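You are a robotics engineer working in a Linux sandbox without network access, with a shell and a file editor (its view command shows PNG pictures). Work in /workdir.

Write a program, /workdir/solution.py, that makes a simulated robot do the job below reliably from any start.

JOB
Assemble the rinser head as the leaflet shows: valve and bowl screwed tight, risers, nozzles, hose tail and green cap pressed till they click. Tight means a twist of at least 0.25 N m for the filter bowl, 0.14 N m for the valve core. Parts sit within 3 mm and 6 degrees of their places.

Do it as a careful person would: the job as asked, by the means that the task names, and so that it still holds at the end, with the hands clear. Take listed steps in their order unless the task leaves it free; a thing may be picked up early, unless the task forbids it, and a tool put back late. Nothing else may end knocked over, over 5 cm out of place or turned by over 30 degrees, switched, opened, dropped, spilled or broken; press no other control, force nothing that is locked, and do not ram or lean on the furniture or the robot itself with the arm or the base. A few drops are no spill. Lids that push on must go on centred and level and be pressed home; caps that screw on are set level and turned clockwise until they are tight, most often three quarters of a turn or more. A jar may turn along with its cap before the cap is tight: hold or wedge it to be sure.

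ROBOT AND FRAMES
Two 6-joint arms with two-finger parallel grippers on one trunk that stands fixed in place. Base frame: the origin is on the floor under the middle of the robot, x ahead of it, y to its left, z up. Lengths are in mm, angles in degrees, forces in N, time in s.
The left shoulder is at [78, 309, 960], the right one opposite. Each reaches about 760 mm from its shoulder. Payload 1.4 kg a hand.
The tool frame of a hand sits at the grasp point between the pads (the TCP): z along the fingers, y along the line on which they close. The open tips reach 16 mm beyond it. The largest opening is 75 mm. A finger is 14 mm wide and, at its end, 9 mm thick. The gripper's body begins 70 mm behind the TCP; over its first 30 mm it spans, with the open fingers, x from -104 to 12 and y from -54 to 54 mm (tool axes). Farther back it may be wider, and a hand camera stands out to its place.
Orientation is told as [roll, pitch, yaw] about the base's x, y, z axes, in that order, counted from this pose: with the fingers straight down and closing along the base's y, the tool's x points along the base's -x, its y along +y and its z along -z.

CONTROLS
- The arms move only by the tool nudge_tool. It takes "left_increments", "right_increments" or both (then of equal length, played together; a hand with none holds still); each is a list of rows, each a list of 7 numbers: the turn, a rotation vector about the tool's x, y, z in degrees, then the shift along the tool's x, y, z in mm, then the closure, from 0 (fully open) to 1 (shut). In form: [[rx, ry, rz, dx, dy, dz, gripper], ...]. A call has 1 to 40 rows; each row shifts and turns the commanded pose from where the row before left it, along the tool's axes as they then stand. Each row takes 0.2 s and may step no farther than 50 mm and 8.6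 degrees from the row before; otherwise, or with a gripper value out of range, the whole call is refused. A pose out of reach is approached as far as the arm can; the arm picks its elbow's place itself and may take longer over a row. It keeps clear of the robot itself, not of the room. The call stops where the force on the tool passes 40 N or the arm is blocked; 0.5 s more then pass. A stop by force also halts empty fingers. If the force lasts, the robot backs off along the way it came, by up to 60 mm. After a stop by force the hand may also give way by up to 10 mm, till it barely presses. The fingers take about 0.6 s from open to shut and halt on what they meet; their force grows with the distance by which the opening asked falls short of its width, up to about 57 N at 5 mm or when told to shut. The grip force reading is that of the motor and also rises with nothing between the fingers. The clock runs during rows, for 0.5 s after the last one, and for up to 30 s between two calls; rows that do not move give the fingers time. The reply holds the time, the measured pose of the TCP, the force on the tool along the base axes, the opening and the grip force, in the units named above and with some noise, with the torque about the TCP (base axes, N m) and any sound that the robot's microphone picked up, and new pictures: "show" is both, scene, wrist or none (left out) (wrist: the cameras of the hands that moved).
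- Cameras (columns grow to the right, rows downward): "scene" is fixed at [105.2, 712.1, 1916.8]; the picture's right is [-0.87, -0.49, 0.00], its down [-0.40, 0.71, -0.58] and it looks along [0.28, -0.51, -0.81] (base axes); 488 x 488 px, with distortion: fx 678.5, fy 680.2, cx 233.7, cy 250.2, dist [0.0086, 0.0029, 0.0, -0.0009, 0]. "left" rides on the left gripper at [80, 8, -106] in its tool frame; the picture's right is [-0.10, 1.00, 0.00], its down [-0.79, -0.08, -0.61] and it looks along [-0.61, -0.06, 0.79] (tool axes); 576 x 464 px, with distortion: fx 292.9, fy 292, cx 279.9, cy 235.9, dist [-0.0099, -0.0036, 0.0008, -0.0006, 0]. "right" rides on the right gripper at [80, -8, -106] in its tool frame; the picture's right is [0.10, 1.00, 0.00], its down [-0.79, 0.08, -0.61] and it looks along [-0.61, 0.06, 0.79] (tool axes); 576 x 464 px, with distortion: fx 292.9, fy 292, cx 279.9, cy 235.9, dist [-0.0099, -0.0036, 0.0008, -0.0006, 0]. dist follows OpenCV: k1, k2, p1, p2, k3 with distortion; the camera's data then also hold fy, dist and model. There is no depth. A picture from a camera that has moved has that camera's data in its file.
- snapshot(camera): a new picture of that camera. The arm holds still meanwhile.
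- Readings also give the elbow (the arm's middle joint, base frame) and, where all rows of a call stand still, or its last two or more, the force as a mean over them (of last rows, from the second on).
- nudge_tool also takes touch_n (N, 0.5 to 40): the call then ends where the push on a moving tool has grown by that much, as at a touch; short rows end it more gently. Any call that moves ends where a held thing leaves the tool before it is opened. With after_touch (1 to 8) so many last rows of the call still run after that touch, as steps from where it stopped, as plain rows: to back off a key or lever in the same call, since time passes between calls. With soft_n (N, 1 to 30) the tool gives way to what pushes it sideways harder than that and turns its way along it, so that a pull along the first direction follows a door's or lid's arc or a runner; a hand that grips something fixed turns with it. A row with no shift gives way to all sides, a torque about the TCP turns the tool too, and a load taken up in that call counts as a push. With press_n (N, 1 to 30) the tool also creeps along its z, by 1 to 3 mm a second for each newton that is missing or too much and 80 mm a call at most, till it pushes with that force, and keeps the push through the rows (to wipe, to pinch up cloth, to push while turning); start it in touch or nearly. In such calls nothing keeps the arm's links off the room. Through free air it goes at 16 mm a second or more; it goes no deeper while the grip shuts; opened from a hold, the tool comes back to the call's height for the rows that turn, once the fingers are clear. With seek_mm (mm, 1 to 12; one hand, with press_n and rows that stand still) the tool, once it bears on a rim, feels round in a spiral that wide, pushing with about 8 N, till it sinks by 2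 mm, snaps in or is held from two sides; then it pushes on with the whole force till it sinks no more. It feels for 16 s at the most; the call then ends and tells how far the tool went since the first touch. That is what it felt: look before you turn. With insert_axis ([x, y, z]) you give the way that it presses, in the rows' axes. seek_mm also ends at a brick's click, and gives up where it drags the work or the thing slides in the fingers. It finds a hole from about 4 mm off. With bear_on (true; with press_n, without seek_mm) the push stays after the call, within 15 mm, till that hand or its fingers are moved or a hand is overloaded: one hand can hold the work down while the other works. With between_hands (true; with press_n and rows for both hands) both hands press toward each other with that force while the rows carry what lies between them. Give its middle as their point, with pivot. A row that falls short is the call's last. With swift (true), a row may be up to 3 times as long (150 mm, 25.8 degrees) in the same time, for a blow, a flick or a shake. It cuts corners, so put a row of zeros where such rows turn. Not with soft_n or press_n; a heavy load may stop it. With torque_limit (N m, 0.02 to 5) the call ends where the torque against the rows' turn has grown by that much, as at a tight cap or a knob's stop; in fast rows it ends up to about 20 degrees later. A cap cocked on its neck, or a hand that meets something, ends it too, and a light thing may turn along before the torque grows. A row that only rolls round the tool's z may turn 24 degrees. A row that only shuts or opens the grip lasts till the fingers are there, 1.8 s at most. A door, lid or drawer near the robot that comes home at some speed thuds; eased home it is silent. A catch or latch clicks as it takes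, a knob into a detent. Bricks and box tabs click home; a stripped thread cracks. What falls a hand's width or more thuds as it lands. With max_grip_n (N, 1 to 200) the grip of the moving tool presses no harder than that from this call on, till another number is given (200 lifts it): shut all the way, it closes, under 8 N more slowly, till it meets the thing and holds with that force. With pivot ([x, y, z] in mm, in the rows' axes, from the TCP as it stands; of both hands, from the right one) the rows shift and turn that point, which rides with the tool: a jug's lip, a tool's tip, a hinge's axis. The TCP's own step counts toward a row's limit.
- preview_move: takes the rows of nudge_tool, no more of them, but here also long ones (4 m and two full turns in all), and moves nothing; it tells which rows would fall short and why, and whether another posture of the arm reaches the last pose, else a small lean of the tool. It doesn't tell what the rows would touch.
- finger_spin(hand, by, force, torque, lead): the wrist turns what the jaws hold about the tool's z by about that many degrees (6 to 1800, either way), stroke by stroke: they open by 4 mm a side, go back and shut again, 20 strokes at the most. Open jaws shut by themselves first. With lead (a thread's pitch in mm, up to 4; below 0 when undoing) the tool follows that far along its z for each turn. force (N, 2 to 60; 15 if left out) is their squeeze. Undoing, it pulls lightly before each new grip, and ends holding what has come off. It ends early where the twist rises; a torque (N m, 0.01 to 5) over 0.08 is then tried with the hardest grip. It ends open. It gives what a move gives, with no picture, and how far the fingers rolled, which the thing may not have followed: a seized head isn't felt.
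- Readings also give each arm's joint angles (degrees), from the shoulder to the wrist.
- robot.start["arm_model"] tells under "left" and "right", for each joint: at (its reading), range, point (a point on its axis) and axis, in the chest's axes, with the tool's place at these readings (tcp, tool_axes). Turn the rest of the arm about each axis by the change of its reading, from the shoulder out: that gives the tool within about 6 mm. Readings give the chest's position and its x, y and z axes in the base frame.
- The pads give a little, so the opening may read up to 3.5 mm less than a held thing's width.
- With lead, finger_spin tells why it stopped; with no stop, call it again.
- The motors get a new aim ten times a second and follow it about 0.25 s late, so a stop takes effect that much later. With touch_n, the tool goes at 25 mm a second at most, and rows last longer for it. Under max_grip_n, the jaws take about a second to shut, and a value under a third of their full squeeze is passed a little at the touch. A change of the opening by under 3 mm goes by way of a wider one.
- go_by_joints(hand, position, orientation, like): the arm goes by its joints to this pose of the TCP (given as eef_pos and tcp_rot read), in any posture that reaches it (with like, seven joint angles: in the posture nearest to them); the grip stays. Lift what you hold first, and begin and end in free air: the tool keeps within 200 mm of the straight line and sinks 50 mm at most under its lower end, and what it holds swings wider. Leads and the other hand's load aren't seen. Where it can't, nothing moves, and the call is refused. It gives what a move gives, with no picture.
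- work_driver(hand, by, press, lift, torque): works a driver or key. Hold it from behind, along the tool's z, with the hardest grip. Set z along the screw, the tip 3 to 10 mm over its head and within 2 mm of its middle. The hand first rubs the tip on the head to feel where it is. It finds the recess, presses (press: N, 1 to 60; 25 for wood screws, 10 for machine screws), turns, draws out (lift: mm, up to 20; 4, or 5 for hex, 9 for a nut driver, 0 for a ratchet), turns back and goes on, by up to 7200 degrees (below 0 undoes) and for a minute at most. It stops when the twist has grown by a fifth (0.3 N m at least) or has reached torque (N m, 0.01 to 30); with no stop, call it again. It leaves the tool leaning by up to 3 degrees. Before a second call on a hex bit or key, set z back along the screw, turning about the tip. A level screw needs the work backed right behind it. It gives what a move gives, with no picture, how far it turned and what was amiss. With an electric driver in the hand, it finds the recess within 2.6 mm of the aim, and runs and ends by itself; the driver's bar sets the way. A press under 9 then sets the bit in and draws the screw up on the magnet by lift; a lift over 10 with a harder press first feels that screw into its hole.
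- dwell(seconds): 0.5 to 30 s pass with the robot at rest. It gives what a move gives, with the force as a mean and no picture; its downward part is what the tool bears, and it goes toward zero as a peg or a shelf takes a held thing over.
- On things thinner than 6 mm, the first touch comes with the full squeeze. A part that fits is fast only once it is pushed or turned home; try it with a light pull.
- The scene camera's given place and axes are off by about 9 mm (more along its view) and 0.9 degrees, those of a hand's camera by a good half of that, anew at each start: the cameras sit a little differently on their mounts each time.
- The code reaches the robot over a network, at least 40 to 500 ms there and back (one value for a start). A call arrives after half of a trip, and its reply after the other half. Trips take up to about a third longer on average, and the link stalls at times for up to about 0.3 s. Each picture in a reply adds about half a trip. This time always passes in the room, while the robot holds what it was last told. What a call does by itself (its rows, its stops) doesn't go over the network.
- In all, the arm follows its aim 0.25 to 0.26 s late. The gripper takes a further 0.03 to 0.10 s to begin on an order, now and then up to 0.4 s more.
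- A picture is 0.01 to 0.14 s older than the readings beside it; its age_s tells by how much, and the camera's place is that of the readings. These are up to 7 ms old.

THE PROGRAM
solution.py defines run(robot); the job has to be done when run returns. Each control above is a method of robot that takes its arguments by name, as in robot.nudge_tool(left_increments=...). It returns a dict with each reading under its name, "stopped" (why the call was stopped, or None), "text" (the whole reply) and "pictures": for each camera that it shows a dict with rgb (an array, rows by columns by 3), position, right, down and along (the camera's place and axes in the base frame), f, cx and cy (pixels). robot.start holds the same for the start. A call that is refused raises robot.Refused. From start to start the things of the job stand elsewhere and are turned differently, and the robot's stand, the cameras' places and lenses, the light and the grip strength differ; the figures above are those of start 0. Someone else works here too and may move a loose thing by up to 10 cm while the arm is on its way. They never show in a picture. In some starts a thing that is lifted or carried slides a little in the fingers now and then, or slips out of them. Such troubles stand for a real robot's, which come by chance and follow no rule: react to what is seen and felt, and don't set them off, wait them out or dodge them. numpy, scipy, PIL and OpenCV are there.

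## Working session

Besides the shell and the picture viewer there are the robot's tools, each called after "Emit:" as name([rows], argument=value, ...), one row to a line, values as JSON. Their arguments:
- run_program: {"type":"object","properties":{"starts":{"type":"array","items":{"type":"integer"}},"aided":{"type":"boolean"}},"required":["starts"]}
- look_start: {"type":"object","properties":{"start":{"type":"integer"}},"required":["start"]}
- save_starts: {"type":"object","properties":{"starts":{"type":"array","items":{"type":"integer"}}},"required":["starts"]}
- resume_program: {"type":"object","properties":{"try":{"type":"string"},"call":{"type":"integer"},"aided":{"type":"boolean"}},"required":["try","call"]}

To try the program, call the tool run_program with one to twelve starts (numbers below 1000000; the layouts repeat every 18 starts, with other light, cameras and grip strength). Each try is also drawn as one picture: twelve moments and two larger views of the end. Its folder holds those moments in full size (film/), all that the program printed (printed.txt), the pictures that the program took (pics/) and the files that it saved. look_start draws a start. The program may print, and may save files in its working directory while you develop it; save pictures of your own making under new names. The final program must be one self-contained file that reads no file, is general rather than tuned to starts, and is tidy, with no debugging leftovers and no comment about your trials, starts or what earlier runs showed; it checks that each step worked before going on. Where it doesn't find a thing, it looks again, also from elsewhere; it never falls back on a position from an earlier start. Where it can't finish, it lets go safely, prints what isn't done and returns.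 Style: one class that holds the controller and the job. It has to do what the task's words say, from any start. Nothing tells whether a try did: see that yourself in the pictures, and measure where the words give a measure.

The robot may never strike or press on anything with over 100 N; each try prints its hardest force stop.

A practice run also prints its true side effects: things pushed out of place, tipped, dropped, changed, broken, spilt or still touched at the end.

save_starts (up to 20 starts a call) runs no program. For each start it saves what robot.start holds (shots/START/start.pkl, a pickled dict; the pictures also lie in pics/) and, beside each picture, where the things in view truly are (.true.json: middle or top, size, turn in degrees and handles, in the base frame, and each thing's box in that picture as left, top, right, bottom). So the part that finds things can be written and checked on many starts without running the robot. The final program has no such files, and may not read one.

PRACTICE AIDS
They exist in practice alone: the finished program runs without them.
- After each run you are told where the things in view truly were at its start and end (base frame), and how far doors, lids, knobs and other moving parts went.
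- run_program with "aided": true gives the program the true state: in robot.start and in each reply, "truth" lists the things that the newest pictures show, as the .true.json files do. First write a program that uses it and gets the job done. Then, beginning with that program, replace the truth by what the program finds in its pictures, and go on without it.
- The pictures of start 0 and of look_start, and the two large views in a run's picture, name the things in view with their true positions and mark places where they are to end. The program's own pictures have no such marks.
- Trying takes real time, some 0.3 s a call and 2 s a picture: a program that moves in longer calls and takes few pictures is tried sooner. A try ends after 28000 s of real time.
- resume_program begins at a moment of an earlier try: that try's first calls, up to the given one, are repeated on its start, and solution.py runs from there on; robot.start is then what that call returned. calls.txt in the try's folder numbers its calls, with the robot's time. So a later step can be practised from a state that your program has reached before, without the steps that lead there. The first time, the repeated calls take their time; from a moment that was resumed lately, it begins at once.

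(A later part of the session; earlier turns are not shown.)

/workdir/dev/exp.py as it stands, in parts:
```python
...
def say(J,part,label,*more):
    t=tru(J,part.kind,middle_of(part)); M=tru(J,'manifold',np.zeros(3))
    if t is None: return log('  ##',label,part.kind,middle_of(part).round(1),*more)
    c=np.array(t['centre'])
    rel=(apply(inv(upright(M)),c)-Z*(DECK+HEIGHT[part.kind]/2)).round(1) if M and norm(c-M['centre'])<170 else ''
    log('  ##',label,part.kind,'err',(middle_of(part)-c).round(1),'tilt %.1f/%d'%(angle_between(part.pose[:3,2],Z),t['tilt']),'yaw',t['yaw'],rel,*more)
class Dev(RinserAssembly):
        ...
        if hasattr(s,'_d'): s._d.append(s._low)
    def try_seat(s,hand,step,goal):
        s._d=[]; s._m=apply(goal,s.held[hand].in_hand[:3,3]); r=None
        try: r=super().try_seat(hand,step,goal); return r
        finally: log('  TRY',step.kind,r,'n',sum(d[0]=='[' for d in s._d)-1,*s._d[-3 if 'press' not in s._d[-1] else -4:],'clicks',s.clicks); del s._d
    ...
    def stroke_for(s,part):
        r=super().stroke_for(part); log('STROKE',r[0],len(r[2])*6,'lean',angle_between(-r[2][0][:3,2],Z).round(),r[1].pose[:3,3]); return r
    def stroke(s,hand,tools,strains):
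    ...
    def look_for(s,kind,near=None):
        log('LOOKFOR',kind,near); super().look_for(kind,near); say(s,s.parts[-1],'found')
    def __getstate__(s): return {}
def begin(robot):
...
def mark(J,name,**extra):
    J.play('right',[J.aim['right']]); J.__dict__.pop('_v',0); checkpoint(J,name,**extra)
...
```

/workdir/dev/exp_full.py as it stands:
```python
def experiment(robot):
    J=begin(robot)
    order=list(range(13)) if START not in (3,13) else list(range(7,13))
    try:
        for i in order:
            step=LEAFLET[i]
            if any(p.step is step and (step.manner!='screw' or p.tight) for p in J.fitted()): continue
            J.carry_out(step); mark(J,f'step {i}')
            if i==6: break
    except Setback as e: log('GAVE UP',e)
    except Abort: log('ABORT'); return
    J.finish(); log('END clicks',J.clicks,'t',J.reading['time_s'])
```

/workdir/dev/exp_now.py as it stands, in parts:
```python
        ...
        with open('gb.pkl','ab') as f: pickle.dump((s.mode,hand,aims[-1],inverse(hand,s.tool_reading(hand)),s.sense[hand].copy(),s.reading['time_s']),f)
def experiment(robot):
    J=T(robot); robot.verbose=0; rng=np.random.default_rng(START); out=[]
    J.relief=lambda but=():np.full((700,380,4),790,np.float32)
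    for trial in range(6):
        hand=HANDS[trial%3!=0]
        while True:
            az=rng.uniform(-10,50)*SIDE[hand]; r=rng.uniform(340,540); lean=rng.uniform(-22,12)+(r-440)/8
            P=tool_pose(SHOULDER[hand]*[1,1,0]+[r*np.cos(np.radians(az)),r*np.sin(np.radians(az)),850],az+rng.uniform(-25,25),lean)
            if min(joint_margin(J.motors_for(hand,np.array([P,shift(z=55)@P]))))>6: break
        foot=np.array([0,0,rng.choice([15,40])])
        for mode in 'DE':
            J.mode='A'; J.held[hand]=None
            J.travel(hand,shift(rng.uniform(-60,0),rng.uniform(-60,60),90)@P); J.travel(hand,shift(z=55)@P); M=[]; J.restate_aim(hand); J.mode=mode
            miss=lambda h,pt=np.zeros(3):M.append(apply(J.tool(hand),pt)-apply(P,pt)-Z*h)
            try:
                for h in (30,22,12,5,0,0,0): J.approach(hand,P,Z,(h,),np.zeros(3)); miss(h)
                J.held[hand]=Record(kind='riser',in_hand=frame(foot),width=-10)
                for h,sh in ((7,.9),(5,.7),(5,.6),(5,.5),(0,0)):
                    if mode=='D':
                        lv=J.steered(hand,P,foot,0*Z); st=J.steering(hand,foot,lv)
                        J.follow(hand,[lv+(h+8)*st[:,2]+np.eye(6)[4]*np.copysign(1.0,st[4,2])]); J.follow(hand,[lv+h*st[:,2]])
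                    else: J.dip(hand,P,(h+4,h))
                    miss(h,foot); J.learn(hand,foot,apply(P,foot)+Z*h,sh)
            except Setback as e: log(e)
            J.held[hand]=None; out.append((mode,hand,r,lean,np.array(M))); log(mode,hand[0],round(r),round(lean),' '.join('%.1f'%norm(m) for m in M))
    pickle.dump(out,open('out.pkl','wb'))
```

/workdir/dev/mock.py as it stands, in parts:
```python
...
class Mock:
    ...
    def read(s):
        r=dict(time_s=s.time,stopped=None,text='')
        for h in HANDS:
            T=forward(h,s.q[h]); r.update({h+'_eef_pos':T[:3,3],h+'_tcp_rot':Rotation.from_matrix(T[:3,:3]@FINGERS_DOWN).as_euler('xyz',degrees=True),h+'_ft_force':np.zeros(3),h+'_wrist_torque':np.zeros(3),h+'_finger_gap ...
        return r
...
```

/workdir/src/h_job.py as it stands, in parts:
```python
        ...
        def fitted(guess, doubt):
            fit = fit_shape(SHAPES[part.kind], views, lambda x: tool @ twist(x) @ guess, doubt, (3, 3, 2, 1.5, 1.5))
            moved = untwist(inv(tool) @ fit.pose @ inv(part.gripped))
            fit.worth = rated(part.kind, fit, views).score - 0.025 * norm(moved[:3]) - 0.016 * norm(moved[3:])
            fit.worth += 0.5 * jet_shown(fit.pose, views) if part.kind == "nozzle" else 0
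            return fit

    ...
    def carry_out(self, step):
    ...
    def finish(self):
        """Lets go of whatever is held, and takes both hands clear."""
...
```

```bash
cd /workdir; export OMP_NUM_THREADS=1 OPENBLAS_NUM_THREADS=1; cat dev/cal.py dev/plantest.py dev/fnd.py dev/br.py
```

```text
exec(open('/workdir/dev/boot.py').read())
def one(s):
    J,V,T=load(s); t=time.time(); S=[v for v in V if v.tag=='survey']
    for h in HANDS: J.know_camera([v for v in S if v.hand==h])
    for v in S: J.develop(v)
    J.calibrate(S); out=f'{s} {time.time()-t:.0f}s '+' '.join(h[0]+k[0]+str(sum(a.view.hand==h and a.kind==k for a in J.sightings)) for h in HANDS for k in LANDMARKS)
    for k in LANDMARKS:
        tr=[t for t in T if t['kind']==k][0]
        if k in J.landmarks: p=J.landmarks[k].pose; out+=f" {k[0]} {(p[:2,3]-tr['centre'][:2]).round(1)} {(heading(p[:,0])-tr['yaw']+180)%360-180:.1f}"
    E=np.array([untwist(inv(J.eye_of(a.view))@J.landmarks[a.kind].pose@inv(a.pose)) for a in J.sightings])
    out+=f" res {np.sqrt((E**2).mean(0)).round(1)}"
    print(out,flush=True)
    for v in V:
        if v.tag!='survey': J.develop(v)
    for v in V: v.colours=v.edges=None
    J.robot=None; J.reading=None
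    pickle.dump((J,V,T),open(f'/workdir/cache/{s}.pkl','wb'))
if __name__=='__main__': pmap(one,[int(a) for a in sys.argv[1:]] or range(18))
exec(open('/workdir/dev/boot.py').read())
def truth_pose(t):
    k=t['kind']
    if t['tilt']<1: return upright(t)
    R=turn(Z*t['yaw'])@turn(Y*t['tilt']); return frame(t['centre'])@R@shift(z=-HEIGHT[k]/2)
def seats(M): return [(t.kind,M@frame(t.place+Z*t.slack)) for t in LEAFLET]
def desc(T): return f"{round(np.degrees(np.arccos(-T[2,2]*.999999))*np.sign(T[2,0]))}"+(f"/{np.degrees(np.arcsin(abs(T[2,1]))):.0f}" if abs(T[2,1])>.05 else '')
def one(s):
    J,V,T=pickle.load(open(f'/workdir/cache/{s}.pkl','rb')); t0=time.time(); out=''; J.fix=dict.fromkeys(HANDS,np.eye(4))
    J.parts=[Record(kind=t['kind'],pose=truth_pose(t),seat=None) for t in T if t['kind'] in PARTS]
    for p in J.parts:
        if abs(p.pose[2,2]-1)>1e-4: p.pose=J.rested(p.kind,p.pose)
    for st in LEAFLET:
        out+=f' {st.kind[:1] if st.kind in ("riser","nozzle") else st.kind[:3]}:'
        for n in range(6):
            try: m=J.next_move(st)
            except Setback: out+='FAIL'; m=Record(part=[p for p in J.loose() if p.kind==st.kind][0]); break
            out+=(f'({m.part.kind})' if m.part.kind!=st.kind else '' if any(g is m.grasp for g in GRASPS[st.kind]) else '(any)')+f"{m.hand[0].upper()}{desc(m.pick)}"+(f">{desc(m.place@m.grasp.pose)}" if abs((m.place@m.grasp.pose-m.pick)[2,2])>.02 else '')+('' if m.final else ','); m.part.pose=m.place
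            if m.final: break
        m.part.pose=J.landmarks['manifold'].pose@frame(st.place); m.part.seat=st.place
    print(s,f'{time.time()-t0:.0f}s',out,flush=True)
if __name__=='__main__': pmap(one,[int(a) for a in sys.argv[1:]] or range(18))
exec(open('/workdir/dev/boot.py').read())
def cache(s):
    J,V,T=pickle.load(open(f'/workdir/cache/{s}.pkl','rb'))
    for v in V:
        e=v.eye; J.develop(v); v.eye=e; v.bench=over_bench(v,J.inland)
    return J,V,T
def tcentre(p):
    P=apply(p.pose,CORNERS[p.kind]); return (P.min(0)+P.max(0))/2
def report(J,T):
    out=''; sc=[]; err=[]
    for t in T:
        if t['kind'] in LANDMARKS: continue
        c=[p for p in J.parts if p.kind==t['kind'] and norm(middle_of(p)-t['centre'])<12]
        if not c: out+=f" MISS {t['kind']} {t['centre']} {t['tilt']};"; continue
        p=c[0]; p.ok=1; e=middle_of(p)-t['centre']; tilt=angle_between(p.pose[:3,2],Z); d=abs(tilt-t['tilt']); sc.append((round(float(p.score),2),p.kind)); err.append(norm(e))
        if p.kind in('riser','cartridge'): d=min(d,abs(180-tilt-t['tilt']))
        if norm(e)>3.5 or d>4: out+=f" {p.kind} e={e.round(1)} tilt {tilt:.0f}/{t['tilt']} sc {p.score:.2f};"
    for p in J.parts:
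        if not hasattr(p,'ok'): out+=f" FALSE {p.kind} {middle_of(p).round()} {p.score:.2f};"
    return f"med {np.median(err):.1f} low {sorted(sc)[:2]}"+out
def one(s):
    J,V,T=cache(s); t=time.time(); S=[v for v in V if v.tag=='survey']; extra=[]
    for k,n in PARTS.items():
        f=J.search(k,S,n); J.parts+=f[:n]; extra+=[(k,middle_of(p).round().tolist(),round(float(p.score),2)) for p in f[n:]]
    print(s,f'{time.time()-t:.0f}s',report(J,T),extra or '',flush=True)
if __name__=='__main__': pmap(one,[int(a) for a in sys.argv[1:]] or range(18))
"usage: br.py RUNPREFIX : one-line story of each run"
import sys,glob,re
for d in sorted(glob.glob(f'/workdir/runs/{sys.argv[1]}*'),key=lambda d:int(re.findall(r'start(\d+)',d)[0])):
    out=[]
    try: L=open(d+'/log.txt').read().split('\n')
    except OSError: continue
    for l in L:
        w=l.split()
        if not w: continue
        if w[0]=='MOVE': out.append(('' if w[3]=='final' else '~')+w[1][:3]+w[2][0].upper()+(w[w.index('>')+1] if w[3]=='final' else ''))
        elif w[0]=='TRY': out.append('+' if w[2]=='True' else '-')
        elif w[0]=='POKE': out.append('poke-'+w[1][:3])
        elif w[0]=='FOUND' and w[1]!='13': out.append('FOUND'+w[1])
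        elif w[0] in('SETBACK','GAVE'): out.append('<'+l.split('|')[0][8:].replace('the ','')[:34].strip()+'>')
        elif w[0]=='stroke': out.append('s' if w[-1]=='False' else f'TIGHT{w[1]}')
        elif w[0]=='LOOKFOR': out.append('LOOK-'+w[1][:3])
        elif w[0] in('END','ABORT','cpu','Traceback'): out.append(' '.join(w[:5]))
        elif 'heard' in l: out+=[x.upper() for x in re.findall(r'pop|thud|crack',l)]
        elif 'stopped' in l: out.append('STOP')
        elif w[:2]==['##','GAP']: out.append('GAP')
        elif w[:2]==['##','track'] and w[-1]!='same': out.append(w[-1])
    print(re.findall(r'start(\d+)',d)[0]+':',re.sub(r'(s )+s',lambda m:f's*{m.group().count("s")}',' '.join(out)).replace(' +','+').replace(' -','-')[:int(sys.argv[2]) if len(sys.argv)>2 else 700])
```

```bash
cd /workdir; export OMP_NUM_THREADS=1 OPENBLAS_NUM_THREADS=1; cat dev/ed.py; python3 - <<'E'
import re
p='dev/exp.py'; s=open(p).read()
s=s.replace("def try_seat(s,hand,step,goal):","def try_seat(s,hand,step,goal,enough):").replace("super().try_seat(hand,step,goal);","super().try_seat(hand,step,goal,enough);")
s=s.replace("log('LOOKFOR',kind,near); super().look_for(kind,near); say(s,s.parts[-1],'found')","log('LOOKFOR',kind,near); r=super().look_for(kind,near); r and say(s,s.parts[-1],'found'); return r")
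s=s.replace("len(r[2])*6","len(r[2])*STROKE_STEP")
s=s.replace("MAXSB=4","MAXSB=6")
open(p,'w').write(s)
open('dev/exp_now.py','w').write('''def experiment(robot):
    J=begin(robot)
    try:
        for i,step in enumerate(LEAFLET):
            if any(p.step is step and (step.manner!='screw' or p.tight) for p in J.fitted()): continue
            J.carry_out(step); mark(J,f'step {i}')
    except Setback as e: log('GAVE UP',e)
    except Abort: log('ABORT'); return
    J.finish(); log('END clicks',J.clicks,'t',J.reading['time_s'])
''')
E
cp dev/exp_now.py dev/exp_full.py; (time python3 dev/cal.py) 2>&1 | tail -24; df -h /workdir | tail -1; free -m
```

```text
import os; os.chdir('/workdir')
def sub(f,a,b):
    f=f if '/' in f else next('src/'+x for x in sorted(os.listdir('src')) if x.startswith(f))
    s=open(f).read(); assert s.count(a)==1,(f,s.count(a),a); open(f,'w').write(s.replace(a,b))
def between(f,a,b,new):
    f=f if '/' in f else next('src/'+x for x in sorted(os.listdir('src')) if x.startswith(f))
    s=open(f).read(); i=s.index(a); j=s.index(b,i+1) if b else len(s); open(f,'w').write(s[:i]+new+s[j:])
0 12s lm1 lb4 rm3 rb1 m [-0.5 -0.3] 0.4 b [ 0.2 -0.7] 0.2 res [1.2 1.6 1.  0.2 0.2 0.1]
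1 14s lm1 lb3 rm4 rb1 m [-1.3  0.9] -0.2 b [-0.1 -0.3] 0.1 res [1.  1.6 1.5 0.3 0.3 0.2]
2 15s lm2 lb5 rm5 rb1 m [-0.1 -0.8] 0.2 b [-0.1 -0.5] -0.0 res [1.  0.6 0.6 0.1 0.2 0.2]
3 12s lm0 lb4 rm2 rb2 m [-0.3  2.5] -0.0 b [ 0.4 -0.3] 0.1 res [0.9 0.7 0.6 0.2 0.2 0.2]
5 14s lm0 lb4 rm5 rb1 m [-0.1  1. ] -0.4 b [0.4 0. ] -0.1 res [0.6 1.  0.6 0.2 0.2 0.2]
4 14s lm1 lb4 rm5 rb1 m [-0.5  1.7] 0.2 b [-1.1 -0.1] 0.2 res [1.9 2.4 3.1 0.5 0.3 0.2]
6 12s lm1 lb4 rm4 rb1 m [-0.7  0.4] -0.2 b [ 0.4 -0.6] 0.0 res [0.9 1.  0.9 0.2 0.2 0.2]
7 11s lm2 lb2 rm5 rb2 m [-0.3 -0.6] 0.0 b [-0.2 -1.4] -0.4 res [1.4 3.2 1.5 0.5 0.2 0.1]
9 11s lm1 lb5 rm4 rb1 m [0.  2.2] 0.6 b [-0.5  0. ] 0.1 res [0.8 1.1 1.  0.2 0.3 0.2]
8 12s lm1 lb3 rm5 rb3 m [-0.9 -1.6] -0.3 b [ 1.2 -1.4] -0.2 res [1.1 1.  1.  0.2 0.2 0.1]
10 13s lm1 lb4 rm4 rb2 m [-0.5  0.2] -0.3 b [ 0.4 -0.6] -0.1 res [1.  1.2 0.7 0.2 0.2 0.2]
11 13s lm1 lb5 rm4 rb1 m [ 1.  -0.1] 0.4 b [ 0.4 -0.7] 0.1 res [1.5 1.6 1.  0.3 0.3 0.2]
12 13s lm1 lb5 rm5 rb1 m [-0.8 -0.5] 0.2 b [-0.7 -0.6] -0.2 res [1.1 1.5 1.7 0.2 0.4 0.2]
13 13s lm0 lb4 rm4 rb1 m [-0.5  0.2] 0.0 b [-1.  -0.8] 0.1 res [1.1 1.4 1.  0.3 0.3 0.3]
14 14s lm0 lb4 rm4 rb1 m [-0.9  0.1] -0.4 b [-0.4 -1.3] -0.1 res [1.1 1.3 0.4 0.3 0.2 0.2]
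15 13s lm1 lb5 rm4 rb1 m [-0.3  0.1] -0.3 b [-0.3 -0.2] 0.1 res [0.8 0.8 1.  0.2 0.3 0.2]
16 16s lm0 lb4 rm4 rb2 m [-0.8  0.6] 0.4 b [-3.3 -0.7] 0.7 res [3.3 2.8 2.9 0.5 0.6 0.3]
17 14s lm0 lb4 rm5 rb1 m [-0.9  1. ] -0.6 b [0.2 0.9] -0.0 res [0.7 0.6 0.9 0.1 0.3 0.2]

real	3m7.621s
user	5m50.586s
sys	0m11.963s
/dev/vda        252G  3.9G   78G   5% /
               total        used        free      shared  buff/cache   available
Mem:            3987         424        2463          13        1331        3562
Swap:              0           0           0
```

```bash
cd /workdir; cat src/d_calib.py src/e_find.py
```

```text
# ---------------------------------------------------------------- the controller and the job

SIGHT_DOUBT = np.diag([0.15] * 3 + [0.003] * 3)


class RinserAssembly:
    """Finds the parts with the hand cameras and builds the rinser head from them."""

    def __init__(self, robot):
        self.robot, self.reading = robot, robot.start
        self.aim = {hand: self.tool_reading(hand) for hand in HANDS}
        self.gap = dict.fromkeys(HANDS, FULL_GAP)
        self.posture = {hand: self.joints(hand) for hand in HANDS}  # where the joints are meant to be
        self.sense = {hand: np.zeros(6) for hand in HANDS}  # the way that each joint last moved
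        self.anchor = dict(self.posture)  # and where that took it
        self.bias = dict.fromkeys(HANDS, USUAL_BIAS)  # what the joints miss their aim by, hereabouts
        self.fix = dict.fromkeys(HANDS, np.eye(4))  # what the calibration is off by, hereabouts
        self.clicks = 0  # those heard to take, less those heard to let go
        self.held = dict.fromkeys(HANDS)
        self.error = {hand: np.zeros(15) for hand in HANDS}  # joint offsets, base shift, camera seat
        self.error_doubt, self.mount_seen, self.mount_told, self.cloth = {}, {}, {}, {}
        self.sightings, self.landmarks, self.parts = [], {}, []
        self.inland = None  # a map of how far each spot lies inside the table's edge

    # ------------------------------------------------------------ calibration

    def tool_reading(self, hand):
        axes = Rotation.from_euler("xyz", self.reading[hand + "_tcp_rot"], degrees=True).as_matrix()
        return frame(self.reading[hand + "_eef_pos"], axes @ FINGERS_DOWN)

    def joints(self, hand):
        return np.delete(np.array(self.reading[hand + "_joint angles"], float), 2)

    def links(self, hand):
        return bent(self.joints(hand), inverse(hand, self.aim[hand]) - self.joints(hand))

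    def tool(self, hand):
        """Where the tool truly is."""
        rounding = inv(forward(hand, self.joints(hand))) @ self.tool_reading(hand)
        return self.fix[hand] @ true_forward(hand, self.links(hand), self.error[hand]) @ rounding

    def mount(self, hand):
        return self.mount_told[hand] @ twist(self.error[hand][9:])

    def raw_view(self, hand):
        picture = self.reading["pictures"][hand]
        left, _, right = np.linalg.svd(np.array([picture["right"], picture["down"], picture["along"]], float).T)
        told = frame(picture["position"], left @ right)
        return Record(hand=hand, rgb=np.ascontiguousarray(picture["rgb"]), dist=picture["dist"], q=self.links(hand),
                      focal=np.array([picture["f"], picture["fy"]]), centre=np.array([picture["cx"], picture["cy"]]),
                      gap=self.reading[hand + "_finger_gap"], on_tool=inv(self.tool_reading(hand)) @ told,
                      on_arm=inv(forward(hand, self.joints(hand))) @ told)

    def eye_of(self, view, change=np.zeros(15)):
        error = self.error[view.hand] + change
        return self.fix[view.hand] @ true_forward(view.hand, view.q, error) @ view.on_arm @ twist(error[9:])

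    def eye_doubt(self, view):
        """Covariances of the camera's pose: from the arm's unknown error, and from the play of its joints."""
        back = inv(self.eye_of(view))
        slopes = slopes_of(lambda change: untwist(back @ self.eye_of(view, change)), 15)[1]
        play = slopes[:, :6] * JOINT_PLAY
        return slopes @ self.error_doubt[view.hand] @ slopes.T, play @ play.T + SIGHT_DOUBT

    def develop(self, view):
        """Adds to a raw view the camera's true pose, the hand's outline and the colours."""
        view.eye, view.clear = self.eye_of(view), clear_of_gripper(view, self.mount(view.hand))
        cloth, usual = cloth_colour(view), self.cloth[view.hand]
        exposure = 0 if cloth is None or np.ptp(cloth - usual) > 0.06 else np.clip((cloth - usual).mean(), -0.4, 0.4)
        view.colours, view.edges = colour_shares(view.rgb, usual + exposure), edge_field(view.rgb)
        view.bench = over_bench(view, self.inland)
        return view

    def know_camera(self, views):
        """Learns a hand camera's seat and colour cast from its first raw views."""
        hand, first = views[0].hand, views[0].on_tool
        self.mount_told[hand] = first @ twist(np.mean([untwist(inv(first) @ view.on_tool) for view in views], 0))
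        self.mount_seen[hand] = fit_mount(views, self.mount_told[hand])
        self.error[hand][9:] = self.mount_seen[hand][0]
        for view in views:
            view.eye, view.clear = self.eye_of(view), clear_of_gripper(view, self.mount(hand))
        self.cloth[hand] = np.median([c for c in map(cloth_colour, views) if c is not None], 0)
        self.adjust()

    def adjust(self):
        """One least-squares step for both arms' errors and the landmarks' poses, from all sightings."""
        size = 15 * len(HANDS) + 3 * len(LANDMARKS)
        information, pull = np.eye(size) * 1e-4, np.zeros(size)
        for k, hand in enumerate(HANDS):
            arm, seat = slice(15 * k, 15 * k + 9), slice(15 * k + 9, 15 * k + 15)
            seen, weight = self.mount_seen.get(hand, (np.zeros(6), np.eye(6)))
            information[arm, arm] += error_prior(hand)
            information[seat, seat] += weight
            pull[arm] -= error_prior(hand) @ self.error[hand][:9]
            pull[seat] -= weight @ (self.error[hand][9:] - seen)
        for sighting in self.sightings:
            def miss(change):
                pose = self.landmarks[sighting.kind].pose @ planar(*change[15:17], 0, change[17])
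                return untwist(inv(self.eye_of(sighting.view, change[:15])) @ pose @ inv(sighting.pose))

            now, slopes = slopes_of(miss, 18)
            play = slopes[:, :6] * JOINT_PLAY
            weight = inv(sighting.doubt + play @ play.T + SIGHT_DOUBT)
            if sighting.weighed:
                weight /= max(1, now @ weight @ now / 12)
            sighting.weighed = True
            index = np.r_[15 * HANDS.index(sighting.view.hand) + np.arange(15),
                          30 + 3 * LANDMARKS.index(sighting.kind) + np.arange(3)]
            information[np.ix_(index, index)] += slopes.T @ weight @ slopes
            pull[index] -= slopes.T @ weight @ now
        doubt = inv(information)
        step = doubt @ pull
        for k, hand in enumerate(HANDS):
            mine = slice(15 * k, 15 * k + 15)
            self.error[hand], self.error_doubt[hand] = self.error[hand] + step[mine], doubt[mine, mine]
        for kind, (x, y, yaw) in zip(LANDMARKS, step[30:].reshape(-1, 3)):
            if kind in self.landmarks:
                self.landmarks[kind].pose = self.landmarks[kind].pose @ planar(x, y, 0, yaw)

    def sight(self, shape, view, guess, doubt, reaches, screens=()):
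        """Measures a landmark's full pose from one view, whose own pose has that doubt."""
        return fit_shape(shape, [view], lambda x: view.eye @ twist(x) @ inv(view.eye) @ guess,
                         doubt, reaches, screens)

    def add_sighting(self, kind, view):
        """Looks for a landmark in a view, and improves the calibration if it shows well."""
        view.eye, known = self.eye_of(view), self.landmarks.get(kind)
        doubt = 4 * sum(self.eye_doubt(view))
        if known and np.trace(doubt[3:, 3:]) < 4:
            guesses = [known.pose]
        else:
            guesses = search_flat(kind, view, known and known.pose)
        guesses = [pose for pose in guesses if marks_shown(kind, view, pose) >= 4]
        doubt = doubt + np.diag([9, 9, 9, 0.1, 0.1, 0.1])
        fits = [(self.sight(SHAPES[kind], view, pose, doubt, (14, 7, 4, 3, 2)), pose) for pose in guesses]
        if not fits:
            return
        fit, guess = max(fits, key=lambda pair: pair[0].matched)
        fit = self.sight(SHAPES[kind], view, fit.pose, [20, 20, 20, 4, 4, 4], (1.5, 1.5))
        if fit.matched > 60 and fit.quality > 0.45:
            self.landmarks.setdefault(kind, Record(kind=kind, pose=guess, lost=False))
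            self.sightings.append(Record(view=view, kind=kind, pose=inv(view.eye) @ fit.pose, doubt=fit.doubt,
                                         weighed=False))
            self.adjust()

    def calibrate(self, views):
        """Finds the manifold and the board in the views and learns from them where the hands truly are."""
        def coverage(pair):
            slab = SHAPES[pair[0]][0]
            share = plan_view(pair[1], slab.colour, TABLE + slab.middle[2] + slab.half[2], 8.0)[1]
            return cv2.blur(share, (33, 33)).max() / slab.half[0] / slab.half[1]

        for kind, view in sorted(itertools.product(LANDMARKS, views), key=coverage, reverse=True):
            self.add_sighting(kind, view)
        self.adjust()
        for view in views:
            view.eye = self.eye_of(view)
            information, pull = inv(self.eye_doubt(view)[1]), np.zeros(6)
            for sighting in (s for s in self.sightings if s.view is view):
                weight = inv(sighting.doubt + SIGHT_DOUBT)
                information += weight
                pull += weight @ untwist(inv(view.eye) @ self.landmarks[sighting.kind].pose @ inv(sighting.pose))
            view.eye = view.eye @ twist(np.linalg.solve(information, pull))
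        self.map_table(views)

    def map_table(self, views):
        """Maps the table's outline from where the views agree on the cloth."""
        cloth, seen = np.sum([plan_view(view, "cloth", TABLE, 4.0)[1:] for view in views], 0)
        cloth = cv2.morphologyEx(np.uint8(cloth > 0.75 * seen), cv2.MORPH_OPEN, np.ones((5, 5)))
        table = cv2.fillConvexPoly(np.uint8(seen == 0), cv2.convexHull(cv2.findNonZero(cloth)), 1)
        self.inland = 4 * cv2.distanceTransform(table, cv2.DIST_L2, 3)
        for view in views:
            view.bench = over_bench(view, self.inland)

    # ------------------------------------------------------------ finding the parts

    def things(self, but=()):
        return [thing for thing in [*self.landmarks.values(), *self.parts] if all(thing is not b for b in but)]

    def loose(self):
        return [part for part in self.parts if part.seat is None]

    def fitted(self):
        return [part for part in self.parts if part.seat is not None]

    def floor_under(self, points):
        """Height of the table, the board or the manifold under each point."""
        floor = np.full(points.shape[:-1], TABLE)
        for thing in self.landmarks.values():
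            local = apply(inv(thing.pose), points)
            for solid in (s for s in SHAPES[thing.kind] if s.radii is None):
                over = (np.abs(local - solid.middle)[..., :2] < solid.half[:2] - 1).all(-1)
                floor = np.where(over, np.maximum(floor, TABLE + solid.middle[2] + solid.half[2]), floor)
        return floor

    def rested(self, kind, poses):
        """The poses, raised or lowered till the part touches what is beneath it."""
        points = CORNERS[kind] @ np.swapaxes(poses[..., :3, :3], -1, -2) + poses[..., None, :3, 3]
        poses = poses.copy()
        poses[..., 2, 3] += (self.floor_under(points) - points[..., 2]).max(-1)
        return poses

    def likely_spots(self, kind, views, count, near=None, within=np.inf, but=()):
        """Places on the bench where the views agree on a part's colour, the likeliest first."""
        cell = 4.0
        xs, ys = (np.arange(low + 8, high - 8, cell) for low, high in BENCH.T)
        if near is not None:
            xs, ys = xs[np.abs(xs - near[0]) < within + 30], ys[np.abs(ys - near[1]) < within + 30]
        grid = np.stack(np.meshgrid(xs, ys, TABLE), -1)[:, :, 0]
        grid[..., 2] = self.floor_under(grid)
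        votes = 0
        for height in {min(RADIUS[kind], HEIGHT[kind] / 2), HEIGHT[kind] / 2}:
            points, total, seen = grid + Z * height, 0, 0.5
            for view in views:
                pixels = pixels_of(view, points)
                weight = sample(view.bench, pixels, cv2.INTER_NEAREST) * (300 / norm(points - view.eye[:3, 3], axis=-1))
                total, seen = total + weight * share_of(view, COLOUR[KEY_COLOUR[kind]], pixels), seen + weight
            level = total / seen
            for thing in self.things(but):
                if thing.kind != "board":
                    level[distance_to(SHAPES[thing.kind], apply(inv(thing.pose), points)) < 4] = 0
            votes = np.maximum(votes, level)
        blur = (0.8 if kind == "seal" else 0.35) * SIZE[kind] / cell
        votes = cv2.GaussianBlur(votes ** 2, (0, 0), blur) - 0.8 * cv2.GaussianBlur(votes ** 2, (0, 0), 2.5 * blur)
        peaks = (votes == cv2.dilate(votes, np.ones((5, 5)))) & (votes > 0.008) & (inland_at(self.inland, grid) > 3)
        if near is not None:
            peaks &= norm(grid[..., :2] - near[:2], axis=-1) < within
        return grid[peaks][np.argsort(-votes[peaks])[:count]]

    def best_views(self, views, point, count):
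        """The views that show a point and its surroundings best."""
        def worth(view):
            pixels = pixels_of(view, point + 15 * ring(8))
            return sample(view.bench, pixels, cv2.INTER_NEAREST).mean() / norm(point - view.eye[:3, 3])

        return [view for view in sorted(views, key=worth, reverse=True)[:count] if worth(view) > 0]

    def refined(self, kind, pose, views, screens, lean=0.0):
        """A resting part fitted to its edges near a pose, free to lean by about so much."""
        def fitted(pose, reaches):
            for rounds in (reaches[:-2], reaches[-2:]):
                pose = pose if lean else self.rested(kind, pose)
                middle = apply(pose, Z * HEIGHT[kind] / 2)
                fit = fit_shape(SHAPES[kind], views, lambda x: frame(middle) @ twist(x) @ frame(-middle) @ pose,
                                [6, 6, 3 if lean else 1.2, lean + 0.01, lean + 0.01, 10], rounds, screens)
                pose = fit.pose
            return rated(kind, fit, views, screens)

        fits = [fitted(pose, (9, 4, 3, 2, 1.5))]
        if kind in SHINY:
            middle, span = apply(pose, Z * HEIGHT[kind] / 2), np.arange(-9, 9.1, 1.2)
            places = np.array([frame(middle + [dx, dy, 0]) for dx in span for dy in span])
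            rows = [places @ turn(Z * yaw) @ frame(-middle) @ pose for yaw in ((0,) if pose[2, 2] > 0.99 else (-9, 0, 9))]
            fits.append(fitted(np.concatenate(rows)[match_map(kind, rows, views, screens).argmax()], (3, 2, 1.5)))
        fit = max(fits, key=lambda fit: fit.score)
        score = fit.score + (0.4 * jet_shown(fit.pose, views) if kind == "nozzle" else 0)
        return Record(kind=kind, pose=fit.pose, seat=None, lost=False, net=fit.net, score=score)

    def screens_near(self, spot, size, but):
        return [thing for thing in self.things(but)
                if thing.kind != "board" and norm(middle_of(thing) - spot) < SIZE[thing.kind] + size + 60]

    def identify(self, kind, views, spot, but=()):
        """The pose near a spot in which a part of this kind suits the views best, or None."""
        views, screens = self.best_views(views, spot + Z * 10, 4), self.screens_near(spot, SIZE[kind], but)
        steps = np.arange(-3, 4) * np.clip(SIZE[kind] / 8, 3, 6)
        places = np.array([frame(spot + [dx, dy, 0]) for dx in steps for dy in steps])
        tries = []
        for tilt in TILTS[kind] if views else ():
            yaws = range(0, 180, 6) if kind == "bar" else range(0, 360, 20) if tilt % 180 else (0,)
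            for yaw in yaws[:len(yaws) // 2] if tilt and kind in BOTH_WAYS_UP else yaws:
                poses = self.rested(kind, places @ turn(Z * yaw) @ turn(Y * tilt) @ shift(z=-HEIGHT[kind] / 2))
                net = colour_match(kind, poses, views, screens)[0]
                tries.append((net.max(), tilt, poses[net.argmax()]))
        tries.sort(key=lambda attempt: -attempt[0])
        chosen = []
        for net, tilt, pose in tries:
            alike = [angle_between(pose[:3, 2], other[:3, 2]) for other_tilt, other in chosen if other_tilt == tilt]
            if net > 0.5 * tries[0][0] > 0 and len(alike) < 2 and min(alike, default=180) > 70:
                chosen.append((tilt, pose))
        fits = [self.refined(kind, pose, views, screens) for _, pose in chosen]
        most = max([fit.net for fit in fits] + [1])
        best = max(fits, key=lambda fit: fit.score + 0.5 * fit.net / most + 0.05 * fit.pose[2, 2], default=None)
        if best and kind != "seal":
            leaning = self.refined(kind, best.pose, views, screens, 2.5 if kind == "bar" else 6)
            if leaning.score > best.score + 0.12 and angle_between(leaning.pose[:3, 2], best.pose[:3, 2]) > 1.5:
                return leaning
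        return best

    def search(self, kind, views, count, near=None, within=np.inf, but=()):
        """Up to so many loose parts of a kind, apart from those already known."""
        fits, found, least = [], [], LEAST_SCORE.get(kind, 0.9)
        for spot in self.likely_spots(kind, views, count + 8, near, within, but):
            fits += [fit for fit in [self.identify(kind, views, spot, but)] if fit and fit.score > least]
            found = []
            for fit in sorted(fits, key=lambda fit: -fit.score):
                points = apply(fit.pose, SKIN[kind].points)
                others = [thing for thing in self.things(but) + found if thing.kind != "board"]
                if all(np.mean(distance_to(SHAPES[o.kind], apply(inv(o.pose), points)) < 1) < 0.12 for o in others):
                    found.append(fit)
            if sum(fit.score > least + 0.35 for fit in found) >= count:
                break
        return found[:count]
```

```bash
cd /workdir; export OMP_NUM_THREADS=1 OPENBLAS_NUM_THREADS=1; (nice python3 dev/plantest.py > /tmp/plantest.txt 2>&1; nice python3 dev/fnd.py > /tmp/fnd.txt 2>&1) > /dev/null 2>&1 & sleep 1
```

```text
(no output)
```

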